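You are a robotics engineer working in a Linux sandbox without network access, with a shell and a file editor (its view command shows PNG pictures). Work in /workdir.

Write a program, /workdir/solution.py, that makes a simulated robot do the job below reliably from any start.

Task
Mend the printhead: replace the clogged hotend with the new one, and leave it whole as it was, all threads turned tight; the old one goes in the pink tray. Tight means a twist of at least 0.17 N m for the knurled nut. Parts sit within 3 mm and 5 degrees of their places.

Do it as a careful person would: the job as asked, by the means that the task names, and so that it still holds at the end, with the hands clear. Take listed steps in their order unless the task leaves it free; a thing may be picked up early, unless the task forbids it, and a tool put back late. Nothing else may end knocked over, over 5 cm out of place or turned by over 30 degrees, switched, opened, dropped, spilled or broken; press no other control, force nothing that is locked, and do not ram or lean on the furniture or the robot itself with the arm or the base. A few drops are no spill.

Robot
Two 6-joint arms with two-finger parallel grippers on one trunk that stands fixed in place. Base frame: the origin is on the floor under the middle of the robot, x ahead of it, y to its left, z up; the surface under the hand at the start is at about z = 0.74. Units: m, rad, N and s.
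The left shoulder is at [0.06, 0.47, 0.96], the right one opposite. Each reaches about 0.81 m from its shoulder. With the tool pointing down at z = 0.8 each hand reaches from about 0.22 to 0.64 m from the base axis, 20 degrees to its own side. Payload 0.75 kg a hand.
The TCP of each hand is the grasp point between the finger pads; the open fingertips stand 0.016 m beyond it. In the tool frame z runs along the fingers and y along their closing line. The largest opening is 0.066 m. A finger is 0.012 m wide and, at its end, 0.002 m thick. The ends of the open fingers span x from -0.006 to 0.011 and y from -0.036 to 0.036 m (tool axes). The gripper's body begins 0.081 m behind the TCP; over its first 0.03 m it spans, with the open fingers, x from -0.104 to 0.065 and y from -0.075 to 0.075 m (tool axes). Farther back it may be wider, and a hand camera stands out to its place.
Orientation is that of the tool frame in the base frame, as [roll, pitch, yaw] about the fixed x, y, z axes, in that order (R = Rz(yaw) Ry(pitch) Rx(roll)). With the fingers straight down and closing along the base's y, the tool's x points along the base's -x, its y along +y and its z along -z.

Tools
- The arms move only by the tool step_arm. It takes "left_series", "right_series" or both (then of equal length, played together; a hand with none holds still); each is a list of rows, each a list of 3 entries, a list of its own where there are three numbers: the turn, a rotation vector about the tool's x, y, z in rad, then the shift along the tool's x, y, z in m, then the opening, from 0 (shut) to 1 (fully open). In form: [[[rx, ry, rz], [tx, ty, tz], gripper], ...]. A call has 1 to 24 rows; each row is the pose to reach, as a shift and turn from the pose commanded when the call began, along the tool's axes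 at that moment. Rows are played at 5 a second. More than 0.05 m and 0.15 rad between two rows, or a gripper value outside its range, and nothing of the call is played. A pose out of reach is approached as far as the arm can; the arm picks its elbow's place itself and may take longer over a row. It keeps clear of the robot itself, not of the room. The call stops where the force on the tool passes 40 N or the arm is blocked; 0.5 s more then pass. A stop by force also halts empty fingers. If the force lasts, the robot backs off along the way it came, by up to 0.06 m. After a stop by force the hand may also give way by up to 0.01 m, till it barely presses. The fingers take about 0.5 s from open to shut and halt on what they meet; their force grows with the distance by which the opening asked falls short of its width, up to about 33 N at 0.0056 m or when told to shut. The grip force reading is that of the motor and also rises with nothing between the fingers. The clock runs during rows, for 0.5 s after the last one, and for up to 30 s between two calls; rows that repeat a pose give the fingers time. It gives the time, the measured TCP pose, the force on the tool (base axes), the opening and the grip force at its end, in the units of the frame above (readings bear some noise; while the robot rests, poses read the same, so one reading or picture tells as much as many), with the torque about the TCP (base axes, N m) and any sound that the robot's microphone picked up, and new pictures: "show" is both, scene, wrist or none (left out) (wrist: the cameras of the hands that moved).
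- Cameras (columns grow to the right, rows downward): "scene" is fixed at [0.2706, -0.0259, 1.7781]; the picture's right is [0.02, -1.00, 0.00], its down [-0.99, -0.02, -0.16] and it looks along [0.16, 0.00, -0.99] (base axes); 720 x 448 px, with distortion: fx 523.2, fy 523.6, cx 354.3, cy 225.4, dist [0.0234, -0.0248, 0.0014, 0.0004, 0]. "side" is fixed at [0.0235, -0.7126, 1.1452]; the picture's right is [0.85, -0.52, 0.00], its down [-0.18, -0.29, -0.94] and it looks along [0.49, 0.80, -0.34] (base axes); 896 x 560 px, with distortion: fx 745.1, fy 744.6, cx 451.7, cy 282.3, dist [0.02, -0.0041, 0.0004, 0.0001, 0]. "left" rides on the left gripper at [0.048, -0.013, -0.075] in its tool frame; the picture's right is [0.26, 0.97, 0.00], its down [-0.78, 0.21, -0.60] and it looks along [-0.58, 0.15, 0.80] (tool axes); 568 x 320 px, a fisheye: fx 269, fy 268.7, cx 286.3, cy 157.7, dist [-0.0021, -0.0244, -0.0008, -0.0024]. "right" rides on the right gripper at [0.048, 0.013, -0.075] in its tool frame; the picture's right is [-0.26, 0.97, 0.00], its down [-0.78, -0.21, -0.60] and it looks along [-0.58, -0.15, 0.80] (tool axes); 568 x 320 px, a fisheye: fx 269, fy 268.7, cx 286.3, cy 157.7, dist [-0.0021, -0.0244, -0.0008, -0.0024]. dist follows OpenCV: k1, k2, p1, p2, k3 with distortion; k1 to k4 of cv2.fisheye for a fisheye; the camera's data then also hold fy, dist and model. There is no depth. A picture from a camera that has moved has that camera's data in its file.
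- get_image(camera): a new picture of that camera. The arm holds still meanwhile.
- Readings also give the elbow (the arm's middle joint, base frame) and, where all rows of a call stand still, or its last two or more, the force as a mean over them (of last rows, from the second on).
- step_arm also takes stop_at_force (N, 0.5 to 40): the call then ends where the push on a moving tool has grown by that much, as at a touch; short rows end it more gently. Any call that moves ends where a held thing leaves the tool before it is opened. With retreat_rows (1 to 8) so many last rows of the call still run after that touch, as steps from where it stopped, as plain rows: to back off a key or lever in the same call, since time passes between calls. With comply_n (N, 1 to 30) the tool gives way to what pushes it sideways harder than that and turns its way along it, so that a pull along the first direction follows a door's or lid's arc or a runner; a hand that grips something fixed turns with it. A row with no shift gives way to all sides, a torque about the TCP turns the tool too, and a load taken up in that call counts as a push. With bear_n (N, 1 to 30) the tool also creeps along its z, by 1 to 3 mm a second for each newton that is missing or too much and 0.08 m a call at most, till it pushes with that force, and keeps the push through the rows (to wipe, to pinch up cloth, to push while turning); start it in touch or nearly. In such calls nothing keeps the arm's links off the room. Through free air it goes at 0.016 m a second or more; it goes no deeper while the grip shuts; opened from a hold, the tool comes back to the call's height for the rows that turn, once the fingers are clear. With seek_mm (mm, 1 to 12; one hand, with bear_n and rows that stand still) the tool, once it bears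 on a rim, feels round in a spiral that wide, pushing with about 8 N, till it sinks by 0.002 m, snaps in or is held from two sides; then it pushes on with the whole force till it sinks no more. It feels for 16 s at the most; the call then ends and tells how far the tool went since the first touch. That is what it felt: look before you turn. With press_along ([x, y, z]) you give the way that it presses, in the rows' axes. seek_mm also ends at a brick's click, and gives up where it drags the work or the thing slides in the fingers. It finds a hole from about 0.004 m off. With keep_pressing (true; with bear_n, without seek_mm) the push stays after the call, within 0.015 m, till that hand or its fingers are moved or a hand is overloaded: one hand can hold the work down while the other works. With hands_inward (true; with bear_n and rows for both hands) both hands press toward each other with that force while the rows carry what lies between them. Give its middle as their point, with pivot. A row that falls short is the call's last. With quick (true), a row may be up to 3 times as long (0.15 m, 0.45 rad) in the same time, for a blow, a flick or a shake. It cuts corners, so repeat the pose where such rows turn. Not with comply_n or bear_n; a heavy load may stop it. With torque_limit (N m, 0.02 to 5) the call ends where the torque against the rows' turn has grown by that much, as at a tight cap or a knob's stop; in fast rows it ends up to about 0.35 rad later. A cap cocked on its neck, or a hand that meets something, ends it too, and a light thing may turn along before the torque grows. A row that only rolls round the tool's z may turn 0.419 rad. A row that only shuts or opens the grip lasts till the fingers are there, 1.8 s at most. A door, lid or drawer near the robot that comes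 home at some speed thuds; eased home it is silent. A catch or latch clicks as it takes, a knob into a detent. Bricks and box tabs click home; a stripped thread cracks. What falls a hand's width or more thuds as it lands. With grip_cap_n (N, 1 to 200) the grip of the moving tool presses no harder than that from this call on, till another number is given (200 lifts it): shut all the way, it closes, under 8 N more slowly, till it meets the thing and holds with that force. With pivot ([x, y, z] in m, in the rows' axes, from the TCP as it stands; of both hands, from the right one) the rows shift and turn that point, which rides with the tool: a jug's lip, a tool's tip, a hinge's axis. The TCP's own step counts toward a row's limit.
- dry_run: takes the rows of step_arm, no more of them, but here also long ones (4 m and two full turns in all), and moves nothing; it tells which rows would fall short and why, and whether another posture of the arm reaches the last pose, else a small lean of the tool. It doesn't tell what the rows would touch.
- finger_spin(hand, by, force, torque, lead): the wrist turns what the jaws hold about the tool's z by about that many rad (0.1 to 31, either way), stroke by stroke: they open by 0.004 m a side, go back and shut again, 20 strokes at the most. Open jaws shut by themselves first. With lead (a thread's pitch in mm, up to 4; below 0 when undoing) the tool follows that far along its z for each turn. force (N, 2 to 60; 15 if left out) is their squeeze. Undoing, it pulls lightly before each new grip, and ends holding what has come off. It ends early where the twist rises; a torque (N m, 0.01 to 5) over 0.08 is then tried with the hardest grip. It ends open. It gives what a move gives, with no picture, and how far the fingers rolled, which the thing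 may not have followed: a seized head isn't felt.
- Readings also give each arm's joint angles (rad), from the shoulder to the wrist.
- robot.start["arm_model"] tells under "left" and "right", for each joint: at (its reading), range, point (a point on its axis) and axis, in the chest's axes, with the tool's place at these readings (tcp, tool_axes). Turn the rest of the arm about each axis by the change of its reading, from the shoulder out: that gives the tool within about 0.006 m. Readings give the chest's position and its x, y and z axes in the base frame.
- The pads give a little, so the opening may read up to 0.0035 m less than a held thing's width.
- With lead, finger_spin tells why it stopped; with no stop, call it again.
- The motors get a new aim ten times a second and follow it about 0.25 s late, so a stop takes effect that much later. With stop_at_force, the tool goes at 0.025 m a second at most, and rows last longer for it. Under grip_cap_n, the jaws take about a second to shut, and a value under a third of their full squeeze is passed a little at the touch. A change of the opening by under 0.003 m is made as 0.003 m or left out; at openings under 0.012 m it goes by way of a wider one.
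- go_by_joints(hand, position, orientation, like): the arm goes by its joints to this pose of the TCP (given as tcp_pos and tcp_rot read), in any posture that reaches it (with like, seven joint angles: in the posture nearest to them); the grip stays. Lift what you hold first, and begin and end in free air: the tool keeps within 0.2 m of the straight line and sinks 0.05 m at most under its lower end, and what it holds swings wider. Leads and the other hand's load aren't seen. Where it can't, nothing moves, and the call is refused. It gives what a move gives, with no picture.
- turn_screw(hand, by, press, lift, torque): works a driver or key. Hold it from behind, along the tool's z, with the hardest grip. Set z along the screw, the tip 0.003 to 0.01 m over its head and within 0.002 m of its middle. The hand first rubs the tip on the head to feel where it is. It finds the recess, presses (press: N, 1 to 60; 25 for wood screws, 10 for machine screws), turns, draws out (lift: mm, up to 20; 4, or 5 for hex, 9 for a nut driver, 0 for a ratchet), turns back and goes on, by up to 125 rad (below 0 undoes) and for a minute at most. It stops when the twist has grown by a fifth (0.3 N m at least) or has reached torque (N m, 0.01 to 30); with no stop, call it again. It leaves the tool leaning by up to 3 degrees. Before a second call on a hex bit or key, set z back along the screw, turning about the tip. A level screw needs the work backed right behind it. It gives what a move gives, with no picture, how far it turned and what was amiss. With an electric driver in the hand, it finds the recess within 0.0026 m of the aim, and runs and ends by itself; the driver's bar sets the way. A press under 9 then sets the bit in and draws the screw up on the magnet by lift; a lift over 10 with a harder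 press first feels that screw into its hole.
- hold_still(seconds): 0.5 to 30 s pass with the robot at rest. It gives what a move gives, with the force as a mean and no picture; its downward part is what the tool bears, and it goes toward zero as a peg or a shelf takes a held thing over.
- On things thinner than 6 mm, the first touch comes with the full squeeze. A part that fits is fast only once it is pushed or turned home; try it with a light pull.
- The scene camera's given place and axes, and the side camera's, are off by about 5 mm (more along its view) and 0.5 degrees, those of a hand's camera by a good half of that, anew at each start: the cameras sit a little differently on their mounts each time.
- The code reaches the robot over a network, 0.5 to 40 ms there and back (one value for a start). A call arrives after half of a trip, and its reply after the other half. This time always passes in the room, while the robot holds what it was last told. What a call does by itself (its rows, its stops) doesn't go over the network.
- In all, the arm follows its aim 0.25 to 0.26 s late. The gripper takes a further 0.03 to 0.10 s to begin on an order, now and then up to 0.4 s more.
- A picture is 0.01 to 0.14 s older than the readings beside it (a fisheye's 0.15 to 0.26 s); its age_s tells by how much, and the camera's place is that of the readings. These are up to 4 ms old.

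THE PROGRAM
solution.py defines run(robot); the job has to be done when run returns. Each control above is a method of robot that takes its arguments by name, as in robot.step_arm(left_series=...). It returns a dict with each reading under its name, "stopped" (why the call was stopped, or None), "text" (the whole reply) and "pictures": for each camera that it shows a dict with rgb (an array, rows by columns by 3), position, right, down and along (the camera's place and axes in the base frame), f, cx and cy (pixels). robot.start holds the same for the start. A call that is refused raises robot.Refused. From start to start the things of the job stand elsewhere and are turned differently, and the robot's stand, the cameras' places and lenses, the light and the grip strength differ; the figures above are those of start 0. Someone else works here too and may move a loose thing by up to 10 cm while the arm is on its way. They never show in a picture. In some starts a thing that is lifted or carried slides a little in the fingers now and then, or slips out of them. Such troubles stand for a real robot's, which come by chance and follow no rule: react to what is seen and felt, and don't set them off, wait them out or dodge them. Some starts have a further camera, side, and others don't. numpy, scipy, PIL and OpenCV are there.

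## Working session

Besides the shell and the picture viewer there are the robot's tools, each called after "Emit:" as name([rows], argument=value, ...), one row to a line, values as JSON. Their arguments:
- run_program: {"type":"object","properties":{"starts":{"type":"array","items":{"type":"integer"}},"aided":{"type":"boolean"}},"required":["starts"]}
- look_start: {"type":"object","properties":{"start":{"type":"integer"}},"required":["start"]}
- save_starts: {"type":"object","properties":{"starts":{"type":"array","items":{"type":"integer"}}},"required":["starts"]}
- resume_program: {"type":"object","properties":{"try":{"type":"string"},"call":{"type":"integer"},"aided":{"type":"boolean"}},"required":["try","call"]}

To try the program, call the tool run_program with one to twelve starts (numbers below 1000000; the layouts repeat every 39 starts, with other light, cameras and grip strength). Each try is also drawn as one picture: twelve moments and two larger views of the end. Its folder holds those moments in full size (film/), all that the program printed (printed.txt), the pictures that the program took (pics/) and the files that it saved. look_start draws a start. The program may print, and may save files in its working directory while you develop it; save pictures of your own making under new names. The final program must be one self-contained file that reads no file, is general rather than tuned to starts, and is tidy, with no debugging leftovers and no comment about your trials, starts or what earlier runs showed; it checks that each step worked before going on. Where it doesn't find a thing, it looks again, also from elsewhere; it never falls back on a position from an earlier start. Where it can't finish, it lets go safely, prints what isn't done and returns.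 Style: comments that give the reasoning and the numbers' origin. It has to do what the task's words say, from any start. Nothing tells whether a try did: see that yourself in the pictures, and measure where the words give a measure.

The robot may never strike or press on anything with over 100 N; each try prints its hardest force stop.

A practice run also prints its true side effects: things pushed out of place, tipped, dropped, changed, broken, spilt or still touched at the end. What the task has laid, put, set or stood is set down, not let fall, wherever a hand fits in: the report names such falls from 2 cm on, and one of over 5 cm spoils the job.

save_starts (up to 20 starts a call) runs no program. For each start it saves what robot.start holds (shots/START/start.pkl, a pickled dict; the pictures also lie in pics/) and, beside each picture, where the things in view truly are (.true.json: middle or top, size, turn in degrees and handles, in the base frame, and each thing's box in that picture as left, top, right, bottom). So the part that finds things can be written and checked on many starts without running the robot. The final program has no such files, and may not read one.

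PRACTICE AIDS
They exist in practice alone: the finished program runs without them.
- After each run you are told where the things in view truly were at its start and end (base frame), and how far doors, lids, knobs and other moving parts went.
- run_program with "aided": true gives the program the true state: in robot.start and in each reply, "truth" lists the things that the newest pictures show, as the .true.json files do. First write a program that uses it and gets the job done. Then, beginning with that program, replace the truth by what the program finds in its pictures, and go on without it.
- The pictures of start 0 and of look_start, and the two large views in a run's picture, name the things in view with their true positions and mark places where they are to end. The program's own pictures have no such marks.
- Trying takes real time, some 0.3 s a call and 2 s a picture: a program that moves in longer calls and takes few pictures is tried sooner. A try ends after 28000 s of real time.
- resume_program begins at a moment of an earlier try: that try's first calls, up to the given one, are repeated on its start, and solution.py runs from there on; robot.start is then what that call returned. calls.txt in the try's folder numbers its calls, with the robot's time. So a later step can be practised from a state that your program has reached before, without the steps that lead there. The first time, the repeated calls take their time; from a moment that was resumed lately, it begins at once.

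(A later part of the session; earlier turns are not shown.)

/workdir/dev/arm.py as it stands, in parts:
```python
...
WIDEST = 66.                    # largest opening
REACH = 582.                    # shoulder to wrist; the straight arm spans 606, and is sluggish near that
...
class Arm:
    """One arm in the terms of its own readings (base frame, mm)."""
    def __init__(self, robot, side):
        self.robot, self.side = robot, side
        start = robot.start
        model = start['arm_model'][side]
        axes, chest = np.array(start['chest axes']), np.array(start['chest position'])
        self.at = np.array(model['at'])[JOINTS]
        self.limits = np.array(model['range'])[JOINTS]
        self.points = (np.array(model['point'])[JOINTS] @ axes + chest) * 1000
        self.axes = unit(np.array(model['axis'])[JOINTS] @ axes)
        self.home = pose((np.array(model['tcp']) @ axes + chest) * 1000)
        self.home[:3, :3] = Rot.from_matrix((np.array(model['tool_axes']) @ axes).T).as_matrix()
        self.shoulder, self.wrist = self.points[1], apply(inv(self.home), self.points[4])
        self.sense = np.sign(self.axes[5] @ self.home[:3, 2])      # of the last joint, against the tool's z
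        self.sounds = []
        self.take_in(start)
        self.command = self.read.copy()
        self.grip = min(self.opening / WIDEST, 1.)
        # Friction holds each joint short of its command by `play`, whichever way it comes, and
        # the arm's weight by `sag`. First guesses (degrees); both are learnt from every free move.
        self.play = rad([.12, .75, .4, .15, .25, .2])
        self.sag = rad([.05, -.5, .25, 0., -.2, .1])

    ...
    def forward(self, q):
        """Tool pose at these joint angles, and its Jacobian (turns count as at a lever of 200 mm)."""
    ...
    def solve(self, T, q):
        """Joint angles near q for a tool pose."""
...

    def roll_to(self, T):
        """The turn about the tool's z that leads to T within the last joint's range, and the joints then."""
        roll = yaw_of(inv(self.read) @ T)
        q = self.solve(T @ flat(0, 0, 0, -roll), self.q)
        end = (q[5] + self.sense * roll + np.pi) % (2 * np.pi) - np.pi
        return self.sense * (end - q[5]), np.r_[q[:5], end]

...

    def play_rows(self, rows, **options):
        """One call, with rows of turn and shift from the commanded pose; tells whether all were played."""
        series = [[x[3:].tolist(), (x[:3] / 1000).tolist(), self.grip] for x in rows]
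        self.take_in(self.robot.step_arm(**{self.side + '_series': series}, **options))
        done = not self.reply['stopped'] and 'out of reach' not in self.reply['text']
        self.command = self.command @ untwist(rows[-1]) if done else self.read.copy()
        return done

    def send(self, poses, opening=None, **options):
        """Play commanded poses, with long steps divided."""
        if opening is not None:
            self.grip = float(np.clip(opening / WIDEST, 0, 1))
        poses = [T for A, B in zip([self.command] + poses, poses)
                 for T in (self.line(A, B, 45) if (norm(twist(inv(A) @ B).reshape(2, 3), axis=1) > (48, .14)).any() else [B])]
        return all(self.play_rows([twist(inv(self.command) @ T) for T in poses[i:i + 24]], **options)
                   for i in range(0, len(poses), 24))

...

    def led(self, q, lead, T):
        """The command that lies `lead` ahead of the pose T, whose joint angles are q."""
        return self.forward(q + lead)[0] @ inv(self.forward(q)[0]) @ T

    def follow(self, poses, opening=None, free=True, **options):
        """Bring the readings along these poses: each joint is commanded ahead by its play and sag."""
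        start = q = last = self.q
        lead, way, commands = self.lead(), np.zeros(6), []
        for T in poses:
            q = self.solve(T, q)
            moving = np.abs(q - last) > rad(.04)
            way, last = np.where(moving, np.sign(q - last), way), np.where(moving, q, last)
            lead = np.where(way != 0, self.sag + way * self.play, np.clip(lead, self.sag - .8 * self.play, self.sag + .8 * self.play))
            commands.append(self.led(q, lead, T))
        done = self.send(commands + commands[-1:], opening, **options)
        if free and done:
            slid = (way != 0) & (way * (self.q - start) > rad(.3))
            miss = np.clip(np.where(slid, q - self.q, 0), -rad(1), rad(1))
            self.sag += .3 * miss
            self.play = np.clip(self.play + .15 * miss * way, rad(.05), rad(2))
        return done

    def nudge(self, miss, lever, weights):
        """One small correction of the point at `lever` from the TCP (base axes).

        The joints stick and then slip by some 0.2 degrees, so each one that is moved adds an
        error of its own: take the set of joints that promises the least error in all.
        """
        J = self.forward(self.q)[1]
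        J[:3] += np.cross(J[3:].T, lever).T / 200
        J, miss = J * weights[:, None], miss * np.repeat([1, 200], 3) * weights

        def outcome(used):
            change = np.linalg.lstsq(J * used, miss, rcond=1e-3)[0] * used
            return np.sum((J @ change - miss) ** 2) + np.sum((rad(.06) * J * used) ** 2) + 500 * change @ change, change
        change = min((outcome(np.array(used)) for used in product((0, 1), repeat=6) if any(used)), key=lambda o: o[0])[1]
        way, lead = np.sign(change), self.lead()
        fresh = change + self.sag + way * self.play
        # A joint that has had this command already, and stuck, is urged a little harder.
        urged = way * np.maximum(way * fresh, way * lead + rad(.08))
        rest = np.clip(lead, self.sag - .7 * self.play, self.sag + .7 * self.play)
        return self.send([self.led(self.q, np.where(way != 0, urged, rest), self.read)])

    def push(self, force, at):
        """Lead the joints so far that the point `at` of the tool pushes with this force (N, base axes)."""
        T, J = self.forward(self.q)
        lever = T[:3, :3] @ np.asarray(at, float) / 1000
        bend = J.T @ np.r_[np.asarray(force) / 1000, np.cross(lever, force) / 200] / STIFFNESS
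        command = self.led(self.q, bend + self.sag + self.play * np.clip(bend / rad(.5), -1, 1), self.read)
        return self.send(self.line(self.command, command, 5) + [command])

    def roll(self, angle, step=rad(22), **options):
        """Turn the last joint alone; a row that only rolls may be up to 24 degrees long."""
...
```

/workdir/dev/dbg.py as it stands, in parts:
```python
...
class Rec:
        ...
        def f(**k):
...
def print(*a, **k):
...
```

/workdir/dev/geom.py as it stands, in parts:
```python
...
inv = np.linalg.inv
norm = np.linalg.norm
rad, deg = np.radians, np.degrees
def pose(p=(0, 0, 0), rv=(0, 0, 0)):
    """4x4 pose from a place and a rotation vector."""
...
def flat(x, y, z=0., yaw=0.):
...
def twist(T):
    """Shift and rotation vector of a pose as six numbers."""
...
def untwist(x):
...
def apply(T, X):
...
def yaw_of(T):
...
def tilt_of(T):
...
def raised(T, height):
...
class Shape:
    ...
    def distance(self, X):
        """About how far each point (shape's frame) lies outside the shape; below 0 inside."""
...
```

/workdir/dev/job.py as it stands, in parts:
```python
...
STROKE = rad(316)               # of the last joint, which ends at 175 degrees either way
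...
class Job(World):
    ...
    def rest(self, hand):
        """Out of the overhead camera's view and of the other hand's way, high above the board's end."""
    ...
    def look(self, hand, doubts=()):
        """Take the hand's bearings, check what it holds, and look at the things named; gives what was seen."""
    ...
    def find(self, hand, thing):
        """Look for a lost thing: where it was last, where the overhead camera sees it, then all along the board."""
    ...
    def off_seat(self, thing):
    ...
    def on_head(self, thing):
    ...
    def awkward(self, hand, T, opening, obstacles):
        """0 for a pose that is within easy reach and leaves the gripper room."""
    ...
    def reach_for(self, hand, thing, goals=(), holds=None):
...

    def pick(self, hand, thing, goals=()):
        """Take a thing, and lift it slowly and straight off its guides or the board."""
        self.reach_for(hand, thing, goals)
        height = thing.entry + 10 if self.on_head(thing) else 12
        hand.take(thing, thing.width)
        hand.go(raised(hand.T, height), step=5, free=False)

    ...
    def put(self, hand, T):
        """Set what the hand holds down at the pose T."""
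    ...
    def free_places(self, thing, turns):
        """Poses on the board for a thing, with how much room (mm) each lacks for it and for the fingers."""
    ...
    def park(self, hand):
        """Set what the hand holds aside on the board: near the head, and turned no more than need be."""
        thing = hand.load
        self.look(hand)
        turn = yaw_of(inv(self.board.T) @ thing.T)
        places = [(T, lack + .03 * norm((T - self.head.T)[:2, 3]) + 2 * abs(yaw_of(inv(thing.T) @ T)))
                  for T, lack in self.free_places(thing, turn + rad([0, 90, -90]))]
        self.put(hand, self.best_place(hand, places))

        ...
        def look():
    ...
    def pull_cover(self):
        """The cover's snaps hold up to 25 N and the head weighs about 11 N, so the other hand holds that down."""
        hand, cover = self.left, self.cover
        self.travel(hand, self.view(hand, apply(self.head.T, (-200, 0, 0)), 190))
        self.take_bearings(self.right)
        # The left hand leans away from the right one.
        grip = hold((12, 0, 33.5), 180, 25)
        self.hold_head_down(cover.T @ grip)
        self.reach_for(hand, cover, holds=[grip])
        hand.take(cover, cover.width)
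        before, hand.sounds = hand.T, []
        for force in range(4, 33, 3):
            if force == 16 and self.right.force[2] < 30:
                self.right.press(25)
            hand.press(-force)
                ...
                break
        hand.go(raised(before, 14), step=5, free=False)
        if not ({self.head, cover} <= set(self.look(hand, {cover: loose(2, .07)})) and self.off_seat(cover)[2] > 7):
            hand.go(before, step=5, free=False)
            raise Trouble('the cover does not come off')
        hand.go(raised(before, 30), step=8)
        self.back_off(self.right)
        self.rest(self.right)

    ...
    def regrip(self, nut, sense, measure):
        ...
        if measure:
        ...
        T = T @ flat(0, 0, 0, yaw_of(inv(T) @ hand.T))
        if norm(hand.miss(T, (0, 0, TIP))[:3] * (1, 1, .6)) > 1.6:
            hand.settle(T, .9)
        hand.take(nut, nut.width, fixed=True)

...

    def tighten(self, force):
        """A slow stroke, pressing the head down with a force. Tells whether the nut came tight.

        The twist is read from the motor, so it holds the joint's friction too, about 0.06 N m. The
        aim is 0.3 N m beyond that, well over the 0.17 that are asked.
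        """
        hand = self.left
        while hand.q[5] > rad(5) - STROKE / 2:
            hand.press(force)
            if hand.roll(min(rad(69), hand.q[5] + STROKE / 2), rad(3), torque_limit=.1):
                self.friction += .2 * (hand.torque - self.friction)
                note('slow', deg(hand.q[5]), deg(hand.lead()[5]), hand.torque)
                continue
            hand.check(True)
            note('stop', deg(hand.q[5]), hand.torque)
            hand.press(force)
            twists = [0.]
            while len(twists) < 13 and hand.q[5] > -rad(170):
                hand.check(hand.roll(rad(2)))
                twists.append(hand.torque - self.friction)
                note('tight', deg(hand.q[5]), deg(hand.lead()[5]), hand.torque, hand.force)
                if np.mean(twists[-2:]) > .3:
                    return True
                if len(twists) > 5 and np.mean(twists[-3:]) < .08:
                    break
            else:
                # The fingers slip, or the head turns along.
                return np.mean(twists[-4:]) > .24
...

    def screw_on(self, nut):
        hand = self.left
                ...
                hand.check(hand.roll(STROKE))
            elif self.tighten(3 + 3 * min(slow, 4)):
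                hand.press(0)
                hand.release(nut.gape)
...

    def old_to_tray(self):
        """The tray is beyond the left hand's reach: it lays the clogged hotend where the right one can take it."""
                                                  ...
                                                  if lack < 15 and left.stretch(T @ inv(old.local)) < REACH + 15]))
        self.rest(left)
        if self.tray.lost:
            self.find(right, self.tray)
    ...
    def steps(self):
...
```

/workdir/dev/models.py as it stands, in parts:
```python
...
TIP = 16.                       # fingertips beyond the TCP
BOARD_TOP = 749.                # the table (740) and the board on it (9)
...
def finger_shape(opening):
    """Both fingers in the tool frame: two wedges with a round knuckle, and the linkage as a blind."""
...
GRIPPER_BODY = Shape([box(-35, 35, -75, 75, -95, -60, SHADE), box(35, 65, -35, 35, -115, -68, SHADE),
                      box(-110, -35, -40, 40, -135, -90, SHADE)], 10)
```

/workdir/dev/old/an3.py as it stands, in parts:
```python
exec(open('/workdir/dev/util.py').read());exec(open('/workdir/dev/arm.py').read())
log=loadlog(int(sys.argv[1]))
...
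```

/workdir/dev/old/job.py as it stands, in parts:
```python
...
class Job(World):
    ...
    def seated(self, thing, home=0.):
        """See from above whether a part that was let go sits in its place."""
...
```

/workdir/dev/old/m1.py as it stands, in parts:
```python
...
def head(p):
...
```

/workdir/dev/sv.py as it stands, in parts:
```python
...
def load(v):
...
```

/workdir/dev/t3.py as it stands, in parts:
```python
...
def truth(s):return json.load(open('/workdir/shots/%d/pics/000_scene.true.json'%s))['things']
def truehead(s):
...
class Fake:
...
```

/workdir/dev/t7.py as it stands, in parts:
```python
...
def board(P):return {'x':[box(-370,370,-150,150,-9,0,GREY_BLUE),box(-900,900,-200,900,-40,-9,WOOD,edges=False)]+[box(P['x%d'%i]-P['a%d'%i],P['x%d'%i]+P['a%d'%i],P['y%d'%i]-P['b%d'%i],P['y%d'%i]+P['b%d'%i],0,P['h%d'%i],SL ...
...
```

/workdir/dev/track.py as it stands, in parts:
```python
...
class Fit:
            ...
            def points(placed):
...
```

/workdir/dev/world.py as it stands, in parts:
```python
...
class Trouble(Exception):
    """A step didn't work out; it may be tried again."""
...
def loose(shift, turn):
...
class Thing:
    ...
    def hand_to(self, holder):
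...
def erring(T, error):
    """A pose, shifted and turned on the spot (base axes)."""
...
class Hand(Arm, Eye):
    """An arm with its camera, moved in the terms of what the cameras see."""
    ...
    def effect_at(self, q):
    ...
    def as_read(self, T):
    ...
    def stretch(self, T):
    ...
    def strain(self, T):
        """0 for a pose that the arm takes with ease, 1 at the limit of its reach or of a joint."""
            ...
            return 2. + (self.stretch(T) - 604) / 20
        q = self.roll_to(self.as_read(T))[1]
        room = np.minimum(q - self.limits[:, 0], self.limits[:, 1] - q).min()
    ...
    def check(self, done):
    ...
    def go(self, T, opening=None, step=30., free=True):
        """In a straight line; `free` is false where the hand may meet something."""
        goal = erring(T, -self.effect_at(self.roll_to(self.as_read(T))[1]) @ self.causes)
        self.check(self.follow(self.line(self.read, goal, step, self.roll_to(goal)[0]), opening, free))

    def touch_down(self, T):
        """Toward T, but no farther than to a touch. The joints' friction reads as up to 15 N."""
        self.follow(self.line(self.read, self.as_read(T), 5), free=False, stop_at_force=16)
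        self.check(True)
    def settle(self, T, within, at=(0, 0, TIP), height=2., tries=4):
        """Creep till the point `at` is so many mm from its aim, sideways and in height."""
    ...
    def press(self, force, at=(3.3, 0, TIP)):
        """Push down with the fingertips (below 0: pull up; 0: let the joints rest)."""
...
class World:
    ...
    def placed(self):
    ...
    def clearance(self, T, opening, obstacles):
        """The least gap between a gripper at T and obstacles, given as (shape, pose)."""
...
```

```bash
cd /workdir; python3 - <<'E'
s=open('dev/arm.py').read()
a=s.index("    def roll_to(self, T):");b=s.index("    def play_rows")
s=s[:a]+'''    def reach(self, q, at, place):
        """q with the shoulder and the elbow turned so that the tool's point `at` comes to a place."""
        q = np.array(q, float)
        for _ in range(25):
            T, J = self.forward(q)
            miss = place - apply(T, at)
            if norm(miss) < .02:
                break
            J = J[:3, :3] + np.cross(J[3:, :3].T, T[:3, :3] @ at).T / 200
            q[:3] += np.clip(np.linalg.solve(J.T @ J + 4 * np.eye(3), J.T @ miss), -.3, .3)
            q[2] = max(q[2], rad(8))
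        return q

    def joints_for(self, T):
        """Joint angles for a tool pose: of the wrist's two ways to take it, the nearer one that is in range."""
        q = self.reach(np.r_[self.q[:3], 0, 0, 0], self.wrist, apply(T, self.wrist))
        F, J = self.forward(q)
        z, y, last = J[3:, 3:].T / 200
        axes = Rot.from_matrix(np.array([np.cross(y, z), y, z]).T)
        a, b, c = (axes.inv() * Rot.from_matrix(T[:3, :3] @ F[:3, :3].T) * axes).as_euler('ZYZ')
        ways = (np.array([(a, b, c), (a + np.pi, -b, c + np.pi)]) * (1, 1, np.sign(z @ last)) + np.pi) % (2 * np.pi) - np.pi
        q[3:] = min(ways, key=lambda w: abs(w[0]) + abs(w[0] - self.q[3]) + 9 * (np.abs(w).max() > rad(170)))
        return self.solve(T, q)

    def path(self, T, step):
        """Joint angles on the way to T. The fingertips go straight, and the wrist's joints turn evenly,
        which keeps them in range and takes them smoothly past the straight wrist."""
        end, tip = self.joints_for(T), np.array([0, 0, TIP])
        a, b = (apply(self.forward(q)[0], tip) for q in (self.q, end))
        n = int(np.ceil(max(norm(b - a) / step, np.abs(end - self.q).max() / .12, 1)))
        return [self.reach(self.q + s * (end - self.q), tip, a + s * (b - a)) for s in np.arange(1, n + 1) / n]

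    @staticmethod
    def line(A, B, step):
        """Poses from A to B, no more than `step` and 0.14 rad apart."""
        x = twist(inv(A) @ B)
        n = int(np.ceil(max(norm(x[:3]) / step, norm(x[3:]) / .14, 1)))
        return [A @ untwist(x * s) for s in np.arange(1, n + 1) / n]

'''+s[b:]
a=s.index("        poses = [T for A, B in zip(");b=s.index("        return all(self.play_rows")
s=s[:a]+"        poses = [T for A, B in zip([self.command] + poses, poses) for T in self.line(A, B, 48)]\n"+s[b:]
a=s.index("    def led(self");b=s.index("            moving = np.abs")
s=s[:a]+'''    def led(self, lead):
        """The command that lies `lead` ahead of the joints' readings."""
        return self.forward(self.q + lead)[0] @ inv(self.forward(self.q)[0]) @ self.read

    def follow(self, path, opening=None, free=True, **options):
        """Bring the readings along these joint angles: each joint is commanded ahead by its play and sag."""
        start = last = self.q
        lead, way, commands = self.lead(), np.zeros(6), []
        for q in path:
'''+s[b:]
s=s.replace("commands.append(self.led(q, lead, T))","commands.append(self.led(q - start + lead))")
s=s.replace("self.led(self.q, np.where(way != 0, urged, rest), self.read)","self.led(np.where(way != 0, urged, rest))")
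s=s.replace("self.led(self.q, bend + self.sag + self.play * np.clip(bend / rad(.5), -1, 1), self.read)","self.led(bend + self.sag + self.play * np.clip(bend / rad(.5), -1, 1))")
s=s.replace("        self.sense = np.sign(self.axes[5] @ self.home[:3, 2])      # of the last joint, against the tool's z\n","")
open('dev/arm.py','w').write(s)

s=open('dev/world.py').read()
s=s.replace("q = self.roll_to(self.as_read(T))[1]","q = self.joints_for(self.as_read(T))")
s=s.replace('''        goal = erring(T, -self.effect_at(self.roll_to(self.as_read(T))[1]) @ self.causes)
        self.check(self.follow(self.line(self.read, goal, step, self.roll_to(goal)[0]), opening, free))''','''        if self.stretch(T) > 610:
            raise Trouble('a place is out of the %s arm\\'s reach' % self.side)
        goal = erring(T, -self.effect_at(self.joints_for(self.as_read(T))) @ self.causes)
        self.check(self.follow(self.path(goal, step), opening, free))''')
s=s.replace("self.follow(self.line(self.read, self.as_read(T), 5), free=False, stop_at_force=16)","self.follow(self.path(self.as_read(T), 5), free=False, stop_at_force=16)")
open('dev/world.py','w').write(s)

s=open('dev/job.py').read()
# cover lift
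s=s.replace('''        hand.go(raised(before, 14), step=5, free=False)
        if not ({self.head, cover} <= set(self.look(hand, {cover: loose(2, .07)})) and self.off_seat(cover)[2] > 7):
            hand.go(before, step=5, free=False)
            raise Trouble('the cover does not come off')
        hand.go(raised(before, 30), step=8)
''','''        # Its tabs still drag in their slots, so that the arm trails by up to 10 mm.
        for height in (20, 30):
            hand.go(raised(before, height), step=4, free=False)
            seen = self.look(hand, {cover: loose(2, .07)})
            note('lift', hand.force, hand.T[2, 3] - before[2, 3], self.off_seat(cover))
            if {self.head, cover} <= set(seen) and self.off_seat(cover)[2] > 8:
                break
        else:
            hand.go(before, step=5, free=False)
            raise Trouble('the cover does not come off')
        hand.go(raised(before, 32), step=8)
''')
# regrip
s=s.replace('''        if norm(hand.miss(T, (0, 0, TIP))[:3] * (1, 1, .6)) > 1.6:
            hand.settle(T, .9)
''','''        # A stroke shakes the soft joints out of their places a little.
        miss = hand.miss(T, (0, 0, TIP))
        note('regrip', miss, deg(hand.sag))
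        if norm(miss[:3]) > 2.5 or norm(miss[3:]) > rad(1.5):
            hand.go(T, step=5)
        hand.settle(T, 1.2, tries=3)
''')
a=s.index("    def tighten(self");b=s.index("    def screw_on")
s=s[:a]+'''    def tighten(self, force):
        """A slow stroke, pressing the head down with a force. Gives the highest twist reached, if the nut has seated.

        The twist is read from the motor, so the joint's friction, about 0.06 N m, is taken off. The
        aim is 0.3 N m, well over the 0.17 that are asked; a weak grip slips a little below that.
        """
        hand = self.left
        while hand.q[5] > rad(5) - STROKE / 2:
            hand.press(force)
            if hand.roll(min(rad(69), hand.q[5] + STROKE / 2), rad(3), torque_limit=.1):
                self.friction += .2 * (-hand.torque - self.friction)
                note('slow', deg(hand.q[5]), deg(hand.lead()[5]), hand.torque)
                continue
            hand.check(True)
            note('stop', deg(hand.q[5]), hand.torque)
            hand.press(force)
            twists, peak = [0.], 0.
            while peak < .3 and len(twists) < 9 and hand.q[5] > -rad(170):
                hand.check(hand.roll(rad(2)))
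                twists.append(-hand.torque - self.friction)
                peak = max(peak, np.mean(twists[-2:]))
                note('tight', deg(hand.q[5]), deg(hand.lead()[5]), hand.torque, hand.force)
            if peak > .12:
                return peak
        return 0.

'''+s[b:]
s=s.replace('''            elif self.tighten(3 + 3 * min(slow, 4)):
''','''            elif self.tighten(3 + 3 * min(slow // 2, 4)) > (.24 if slow < 3 else .2):
''')
# hand-over
a=s.index("    def old_to_tray");b=s.index("        self.rest(left)\n        if self.tray.lost")
s=s[:a]+'''    def meetings(self, grips):
        """Places on the board for the clogged hotend that both hands reach, the left one in one of these grips."""
        def beyond(hand, T, grip):
            lean = np.arccos(-grip[2, 2])
            return max(0, hand.stretch(T @ grip) - REACH + 20) + 8 * lean
        # With its length across the robot's front, each hand can lean toward its own shoulder.
        for T, lack in self.free_places(self.old, rad([60, 90, 120, 240, 270, 300]) - yaw_of(self.board.T)):
            if lack < 12 and abs(T[1, 3]) < 130:
                far = min(beyond(self.right, T, grip) for grip in self.old.holds[::2])
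                yield from ((T, grip, lack + far + beyond(self.left, T, grip)) for grip in grips)

    def plan_meeting(self):
        """The best of those places, and the left hand's grip for it."""
        old, left, right = self.old, self.left, self.right
        grips = [grip for grip in old.holds if left.strain(old.T @ grip) < .5] or old.holds
        obstacles = self.obstacles(*self.parts[:-1] * (self.bar.holder is self.head), old)

        def cost(option):
            T, grip, cost = option
            return cost + 30 * (self.awkward(left, T @ grip, old.gape + 3, obstacles)
                                + min(self.awkward(right, T @ other, old.gape + 3, obstacles) for other in old.holds))
        options = sorted(self.meetings(grips), key=lambda option: option[2])[:240:6]
        if not options:
            raise Trouble('there is no place that both hands reach')
        note('meeting', cost(min(options, key=cost)), twist(inv(self.board.T) @ min(options, key=cost)[0]))
        return min(options, key=cost)[:2]

    def old_to_tray(self):
        """The tray is beyond the left hand's reach: it lays the clogged hotend where the right one can take it."""
        left, right, old = self.left, self.right, self.old
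        if old.lost:
            self.rest(left if old.T[1, 3] < 0 else right)
            self.find(right if old.T[1, 3] < 0 else left, old)
        if self.on_head(old) or old.T[1, 3] > 160 or min(right.strain(old.T @ grip) for grip in old.holds) > 1:
            self.rest(right)
            place, grip = self.plan_meeting()
            self.pick(left, old, holds=[grip])
            self.look(left)
            self.put(left, place)
'''+s[b:]
s=s.replace('''    def pick(self, hand, thing, goals=()):''','''    def pick(self, hand, thing, goals=(), holds=None):''').replace('''        self.reach_for(hand, thing, goals)
        height =''','''        self.reach_for(hand, thing, goals, holds)
        height =''')
s=s.replace('''        places = [(T, lack + .03 * norm((T - self.head.T)[:2, 3]) + 2 * abs(yaw_of(inv(thing.T) @ T)))
                  for T, lack in self.free_places(thing, turn + rad([0, 90, -90]))]''','''        # The board's right half is kept free for handing the clogged hotend over.
        places = [(T, lack + .03 * norm((T - self.head.T)[:2, 3]) + 2 * abs(yaw_of(inv(thing.T) @ T))
                   + max(0, (inv(self.head.T) @ T)[0, 3] + 60))
                  for T, lack in self.free_places(thing, turn + rad([0, 90, -90]))]''')
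open('dev/job.py','w').write(s)
E
sed -i 's/        obstacles = self.obstacles(\*self.parts\[:-1\] \* (self.bar.holder is self.head), old)/        obstacles = self.obstacles(old)/' dev/job.py
cat > dev/ksim.py <<'E'
# kinematic check of all planned moves, with perfect perception: ksim.py "layouts" parity [verbose]
import sys;args=sys.argv[1:];sys.argv[0]='x'
exec(open('/workdir/dev/t3.py').read())
V=len(args)>2;OUT=[];k6=np.array([1,1,1,57.3,57.3,57.3]);np.set_printoptions(precision=0)
def note(*a):
    if a[0] in ('place','meeting','stance','!!') and (V or a[0]=='!!' or (a[-1] if a[0]=='stance' else a[-2])>(1 if a[0]=='stance' else 22)):
        OUT.append(' '.join('%.1f'%x if isinstance(x,float) else str(x*k6) if isinstance(x,np.ndarray) else str(x) for x in a))
WORST={}
def worst(key,v,bad):
    if v<bad and v<WORST.get((STEP,key),1e9):WORST[STEP,key]=v
def play_rows(s,rows,**k):
    global CALLS;CALLS+=1;c=s.command
    for x in rows:
        T=c@untwist(x);q=s.solve(T,s.q);worst(s.side+' miss',-norm(twist(inv(T)@s.forward(q)[0])*loose(1,200)),-1)
        worst(s.side+' jump',-deg(np.abs(q-s.q)[:5].max()),-16);s.q=q;s.read=T
        room=np.minimum(q-s.limits[:,0],s.limits[:,1]-q);worst(s.side+' limit%d'%room.argmin(),deg(room.min()),6)
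        worst(s.side+' stretch',600-s.stretch(T),0)
        if norm(x[:5])>1e-6:
            o=JOB.right if s is JOB.left else JOB.left;op=round(s.opening if s.load or not s.grip else s.grip*WIDEST)
            for t in JOB.placed():
                if t.holder is s or norm((t.T-T)[:2,3])>t.shape.radius+170 or T[2,3]>960:continue
                if t is not s.load and t is not TARGET[0]:worst('%s hits %s'%(s.side,t.name),JOB.clearance(T,op,[(t.shape,t.T)]),0)
                if s.load and s.load.holder is s and t is not JOB.board and norm(JOB.off_seat(s.load)[:2])>3:worst('load hits '+t.name,t.shape.distance(apply(inv(t.T)@s.load.T,s.load.shape.points[::5])).min(),2)
            if norm((o.T-T)[:3,3])<350:worst('hands',JOB.clearance(T,op,[(finger_shape(round(o.opening)),o.T),(GRIPPER_BODY,o.T)]),6)
    s.command=T.copy();s.effect=s.effect_at(s.q);s.reply=dict(stopped=None,text='');s.torque=-.4*bool(JOB.tight);s.force=np.array([0,0,40.])
    if not s.load:s.opening=max(s.grip*WIDEST,0)
    return 'torque_limit' not in k
Arm.play_rows=play_rows;TARGET=[None]
def push(s,force,at):s.sounds+=['heard: snap'];return True
Arm.push=push
def take(s,thing,width,fixed=False):
    s.grip=0;s.opening=s.width=width;s.load=thing
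    if not fixed:thing.hand_to(s)
Hand.take=take
_ap=Job.approach
def ap(s,hand,thing,*a):TARGET[0]=thing;return _ap(s,hand,thing,*a)
Job.approach=ap
Job.look=lambda s,hand,doubts=():s.placed()
def search(s,eye,pic,thing,near,radius,share=0):
    thing.lost=False
    if tilt_of(thing.T)>.5 and tilt_of(thing.T)<1.3:thing.T=flat(*thing.T[:2,3],BOARD_TOP,yaw_of(thing.T))
    return True
Job.search=search;Job.pic=None
_t=Job.tighten
def tg(s,f):s.tight=1;r=_t(s,f);s.tight=0;return r
Job.tighten=tg;Job.tight=0;Hand.find_mount=lambda s,p:None
for n in list(eval(args[0]))[int(args[1])::2]:
    ROB=Fake(n);JOB=W=Job(ROB);H=truehead(n);WORST.clear();OUT.clear();CALLS=0;t0=time.time()
    for h in (W.left,W.right):h.sag=h.sag*0;h.play=h.play*0;h.follow=(lambda f:lambda path,opening=None,free=True,**k:f(path,opening,False,**k))(h.follow)
    for t,T in ((W.board,H),(W.head,H),(W.tray,H@flat(270,-80))):t.T=T;t.lost=False
    t=[t for t in truth(n) if t['name']=='new hotend'][0];W.new.lost=False
    W.new.T=flat(*np.array(t['centre'])*1e3,rad(t['yaw']))@pose(rv=(0,np.pi/2,0) if n==0 else (rad(t['tilt']),0,0) if n!=20 else (0,rad(27),0))@pose(-W.new.shape.centre)
    W.first_place=W.work_place=H;STEP=0;W.rest(W.left);W.rest(W.right)
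    for STEP,(what,step) in list(enumerate(W.steps()))[1:]:
        try:step()
        except Trouble as e:OUT.append('TROUBLE %d %s'%(STEP,e));break
    print(n,'calls',CALLS,'%.0fs'%(time.time()-t0),'|',' ; '.join(OUT),'|',' ; '.join('%d %s %.0f'%(*k,v) for k,v in WORST.items()),flush=True)
E
dev/build ""; time dev/par ksim.py "[8,1,20,0]" v
```

```text
8 calls 268 13s | stance (-45, 52, -45) 0.5 ; place cover 5.9 [-180.   80.    0.    0.    0.    0.] ; place fan duct 5.7 [-190.  -10.    0.    0.    0.    0.] ; place left nut 7.2 [-230.  -70.    0.    0.    0.   -0.] ; place right nut 7.3 [-110.    0.    0.    0.    0.   -0.] ; place clamp bar 7.7 [-220. -130.    0.    0.    0.    0.] ; meeting 0.0 [141. -95.   0.   0.   0. 149.] ; place clogged hotend 0.2 [254. -71.   4.   0.   0.  60.] | 2 right hits printhead -4 ; 7 load hits tray -2
20 calls 291 16s | stance (-45, 52, -45) 0.5 ; place cover 8.0 [-140.  -80.    0.    0.    0.   90.] ; place fan duct 7.2 [-240.  -10.    0.    0.    0.    0.] ; place left nut 6.7 [-230.  -70.    0.    0.    0.    0.] ; place right nut 7.1 [-220. -130.    0.    0.    0.    0.] ; place clamp bar 8.5 [-290.   50.    0.    0.    0.    0.] ; meeting 2.1 [  80. -125.    0.    0.    0.  147.] ; place clogged hotend 0.1 [261. -64.   4.   0.   0.  30.] | 2 right hits printhead -4 ; 4 left hits left nut -4 ; 7 load hits tray -2 ; 12 left hits right nut -1
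1 calls 273 10s | stance (-60, 60, 0) 1.4 ; place cover 5.9 [-180.   80.    0.    0.    0.   -0.] ; place fan duct 4.0 [ -60. -120.    0.    0.    0.   -0.] ; place left nut 3.6 [-120.    0.    0.    0.    0.   -0.] ; place right nut 7.2 [-120.  -60.    0.    0.    0.   90.] ; place clamp bar 6.4 [-170. -130.    0.    0.    0.   -0.] ; meeting 28.3 [  77. -123.    0.    0.    0.  136.] ; place clogged hotend 4.3 [ 267. -112.    4.    0.    0.  180.] | 2 right hits printhead -4 ; 7 load hits tray -2
0 calls 297 15s | place new hotend 0.7 [-142.   38.    3.    0.   14.    0.] ; stance (-45, 52, -45) 0.5 ; place cover 8.1 [-270.  -20.    0.    0.    0.   -0.] ; place fan duct 7.4 [-230.   90.    0.    0.    0.   -0.] ; place left nut 3.9 [-150.  -70.    0.    0.    0.   -0.] ; place right nut 4.6 [-140. -130.    0.    0.    0.   -0.] ; place clamp bar 6.8 [-230. -130.    0.    0.    0.   -0.] ; meeting 3.9 [109. -64.   0.   0.   0. -29.] ; place clogged hotend 0.2 [261. -64.   4.   0.   0.  30.] | 2 right hits printhead -4 ; 4 left hits left nut -4 ; 4 left hits printhead -1 ; 7 load hits tray -2 ; 12 left hits right nut -2
real	0m29.407s
user	0m53.569s
sys	0m0.704s
```

```bash
cd /workdir; ls; ls dev; wc -l dev/{geom,track,models,arm,world,job,dbg}.py; cat dev/build; cat dev/par; cat dev/brief
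```

```text
__pycache__
crop.py
dev
pics
runs
shots
solution.py
start0
v
arm.py
brief
build
dbg.py
geom.py
job.py
ksim.py
lib.py
models.py
old
par
st.py
sv.py
t2.py
t3.py
t5.py
t6.py
t7.py
t8.py
track.py
util.py
world.py
   211 dev/geom.py
   101 dev/track.py
   119 dev/models.py
   194 dev/arm.py
   515 dev/world.py
   756 dev/job.py
    95 dev/dbg.py
  1991 total
#!/bin/sh
# usage: dev/build ["python settings"]
cd /workdir; cat dev/geom.py dev/track.py dev/models.py dev/arm.py dev/world.py dev/job.py dev/dbg.py > solution.py; echo "$1" >> solution.py; python3 -m py_compile solution.py
#!/bin/sh
# run a test script on both halves: par script "first arg" [more]
s=$1; a=$2; shift; shift
(OMP_NUM_THREADS=1 OPENBLAS_NUM_THREADS=1 python3 /workdir/dev/$s "$a" 0 "$@" > /tmp/a.txt 2>&1 & OMP_NUM_THREADS=1 OPENBLAS_NUM_THREADS=1 python3 /workdir/dev/$s "$a" 1 "$@" > /tmp/b.txt 2>&1; wait); cat /tmp/a.txt /tmp/b.txt
#!/bin/sh
# condensed log of runs
for d in "$@"; do echo "### $d"; grep -E "^==|!!|Error|stopped in|heard|truth" $d/log.txt | grep -v "truth $" | sed -e 's/ (the readings are.*//' -e 's/cpu [0-9]*//' | cut -c1-${W:-170}; done
```

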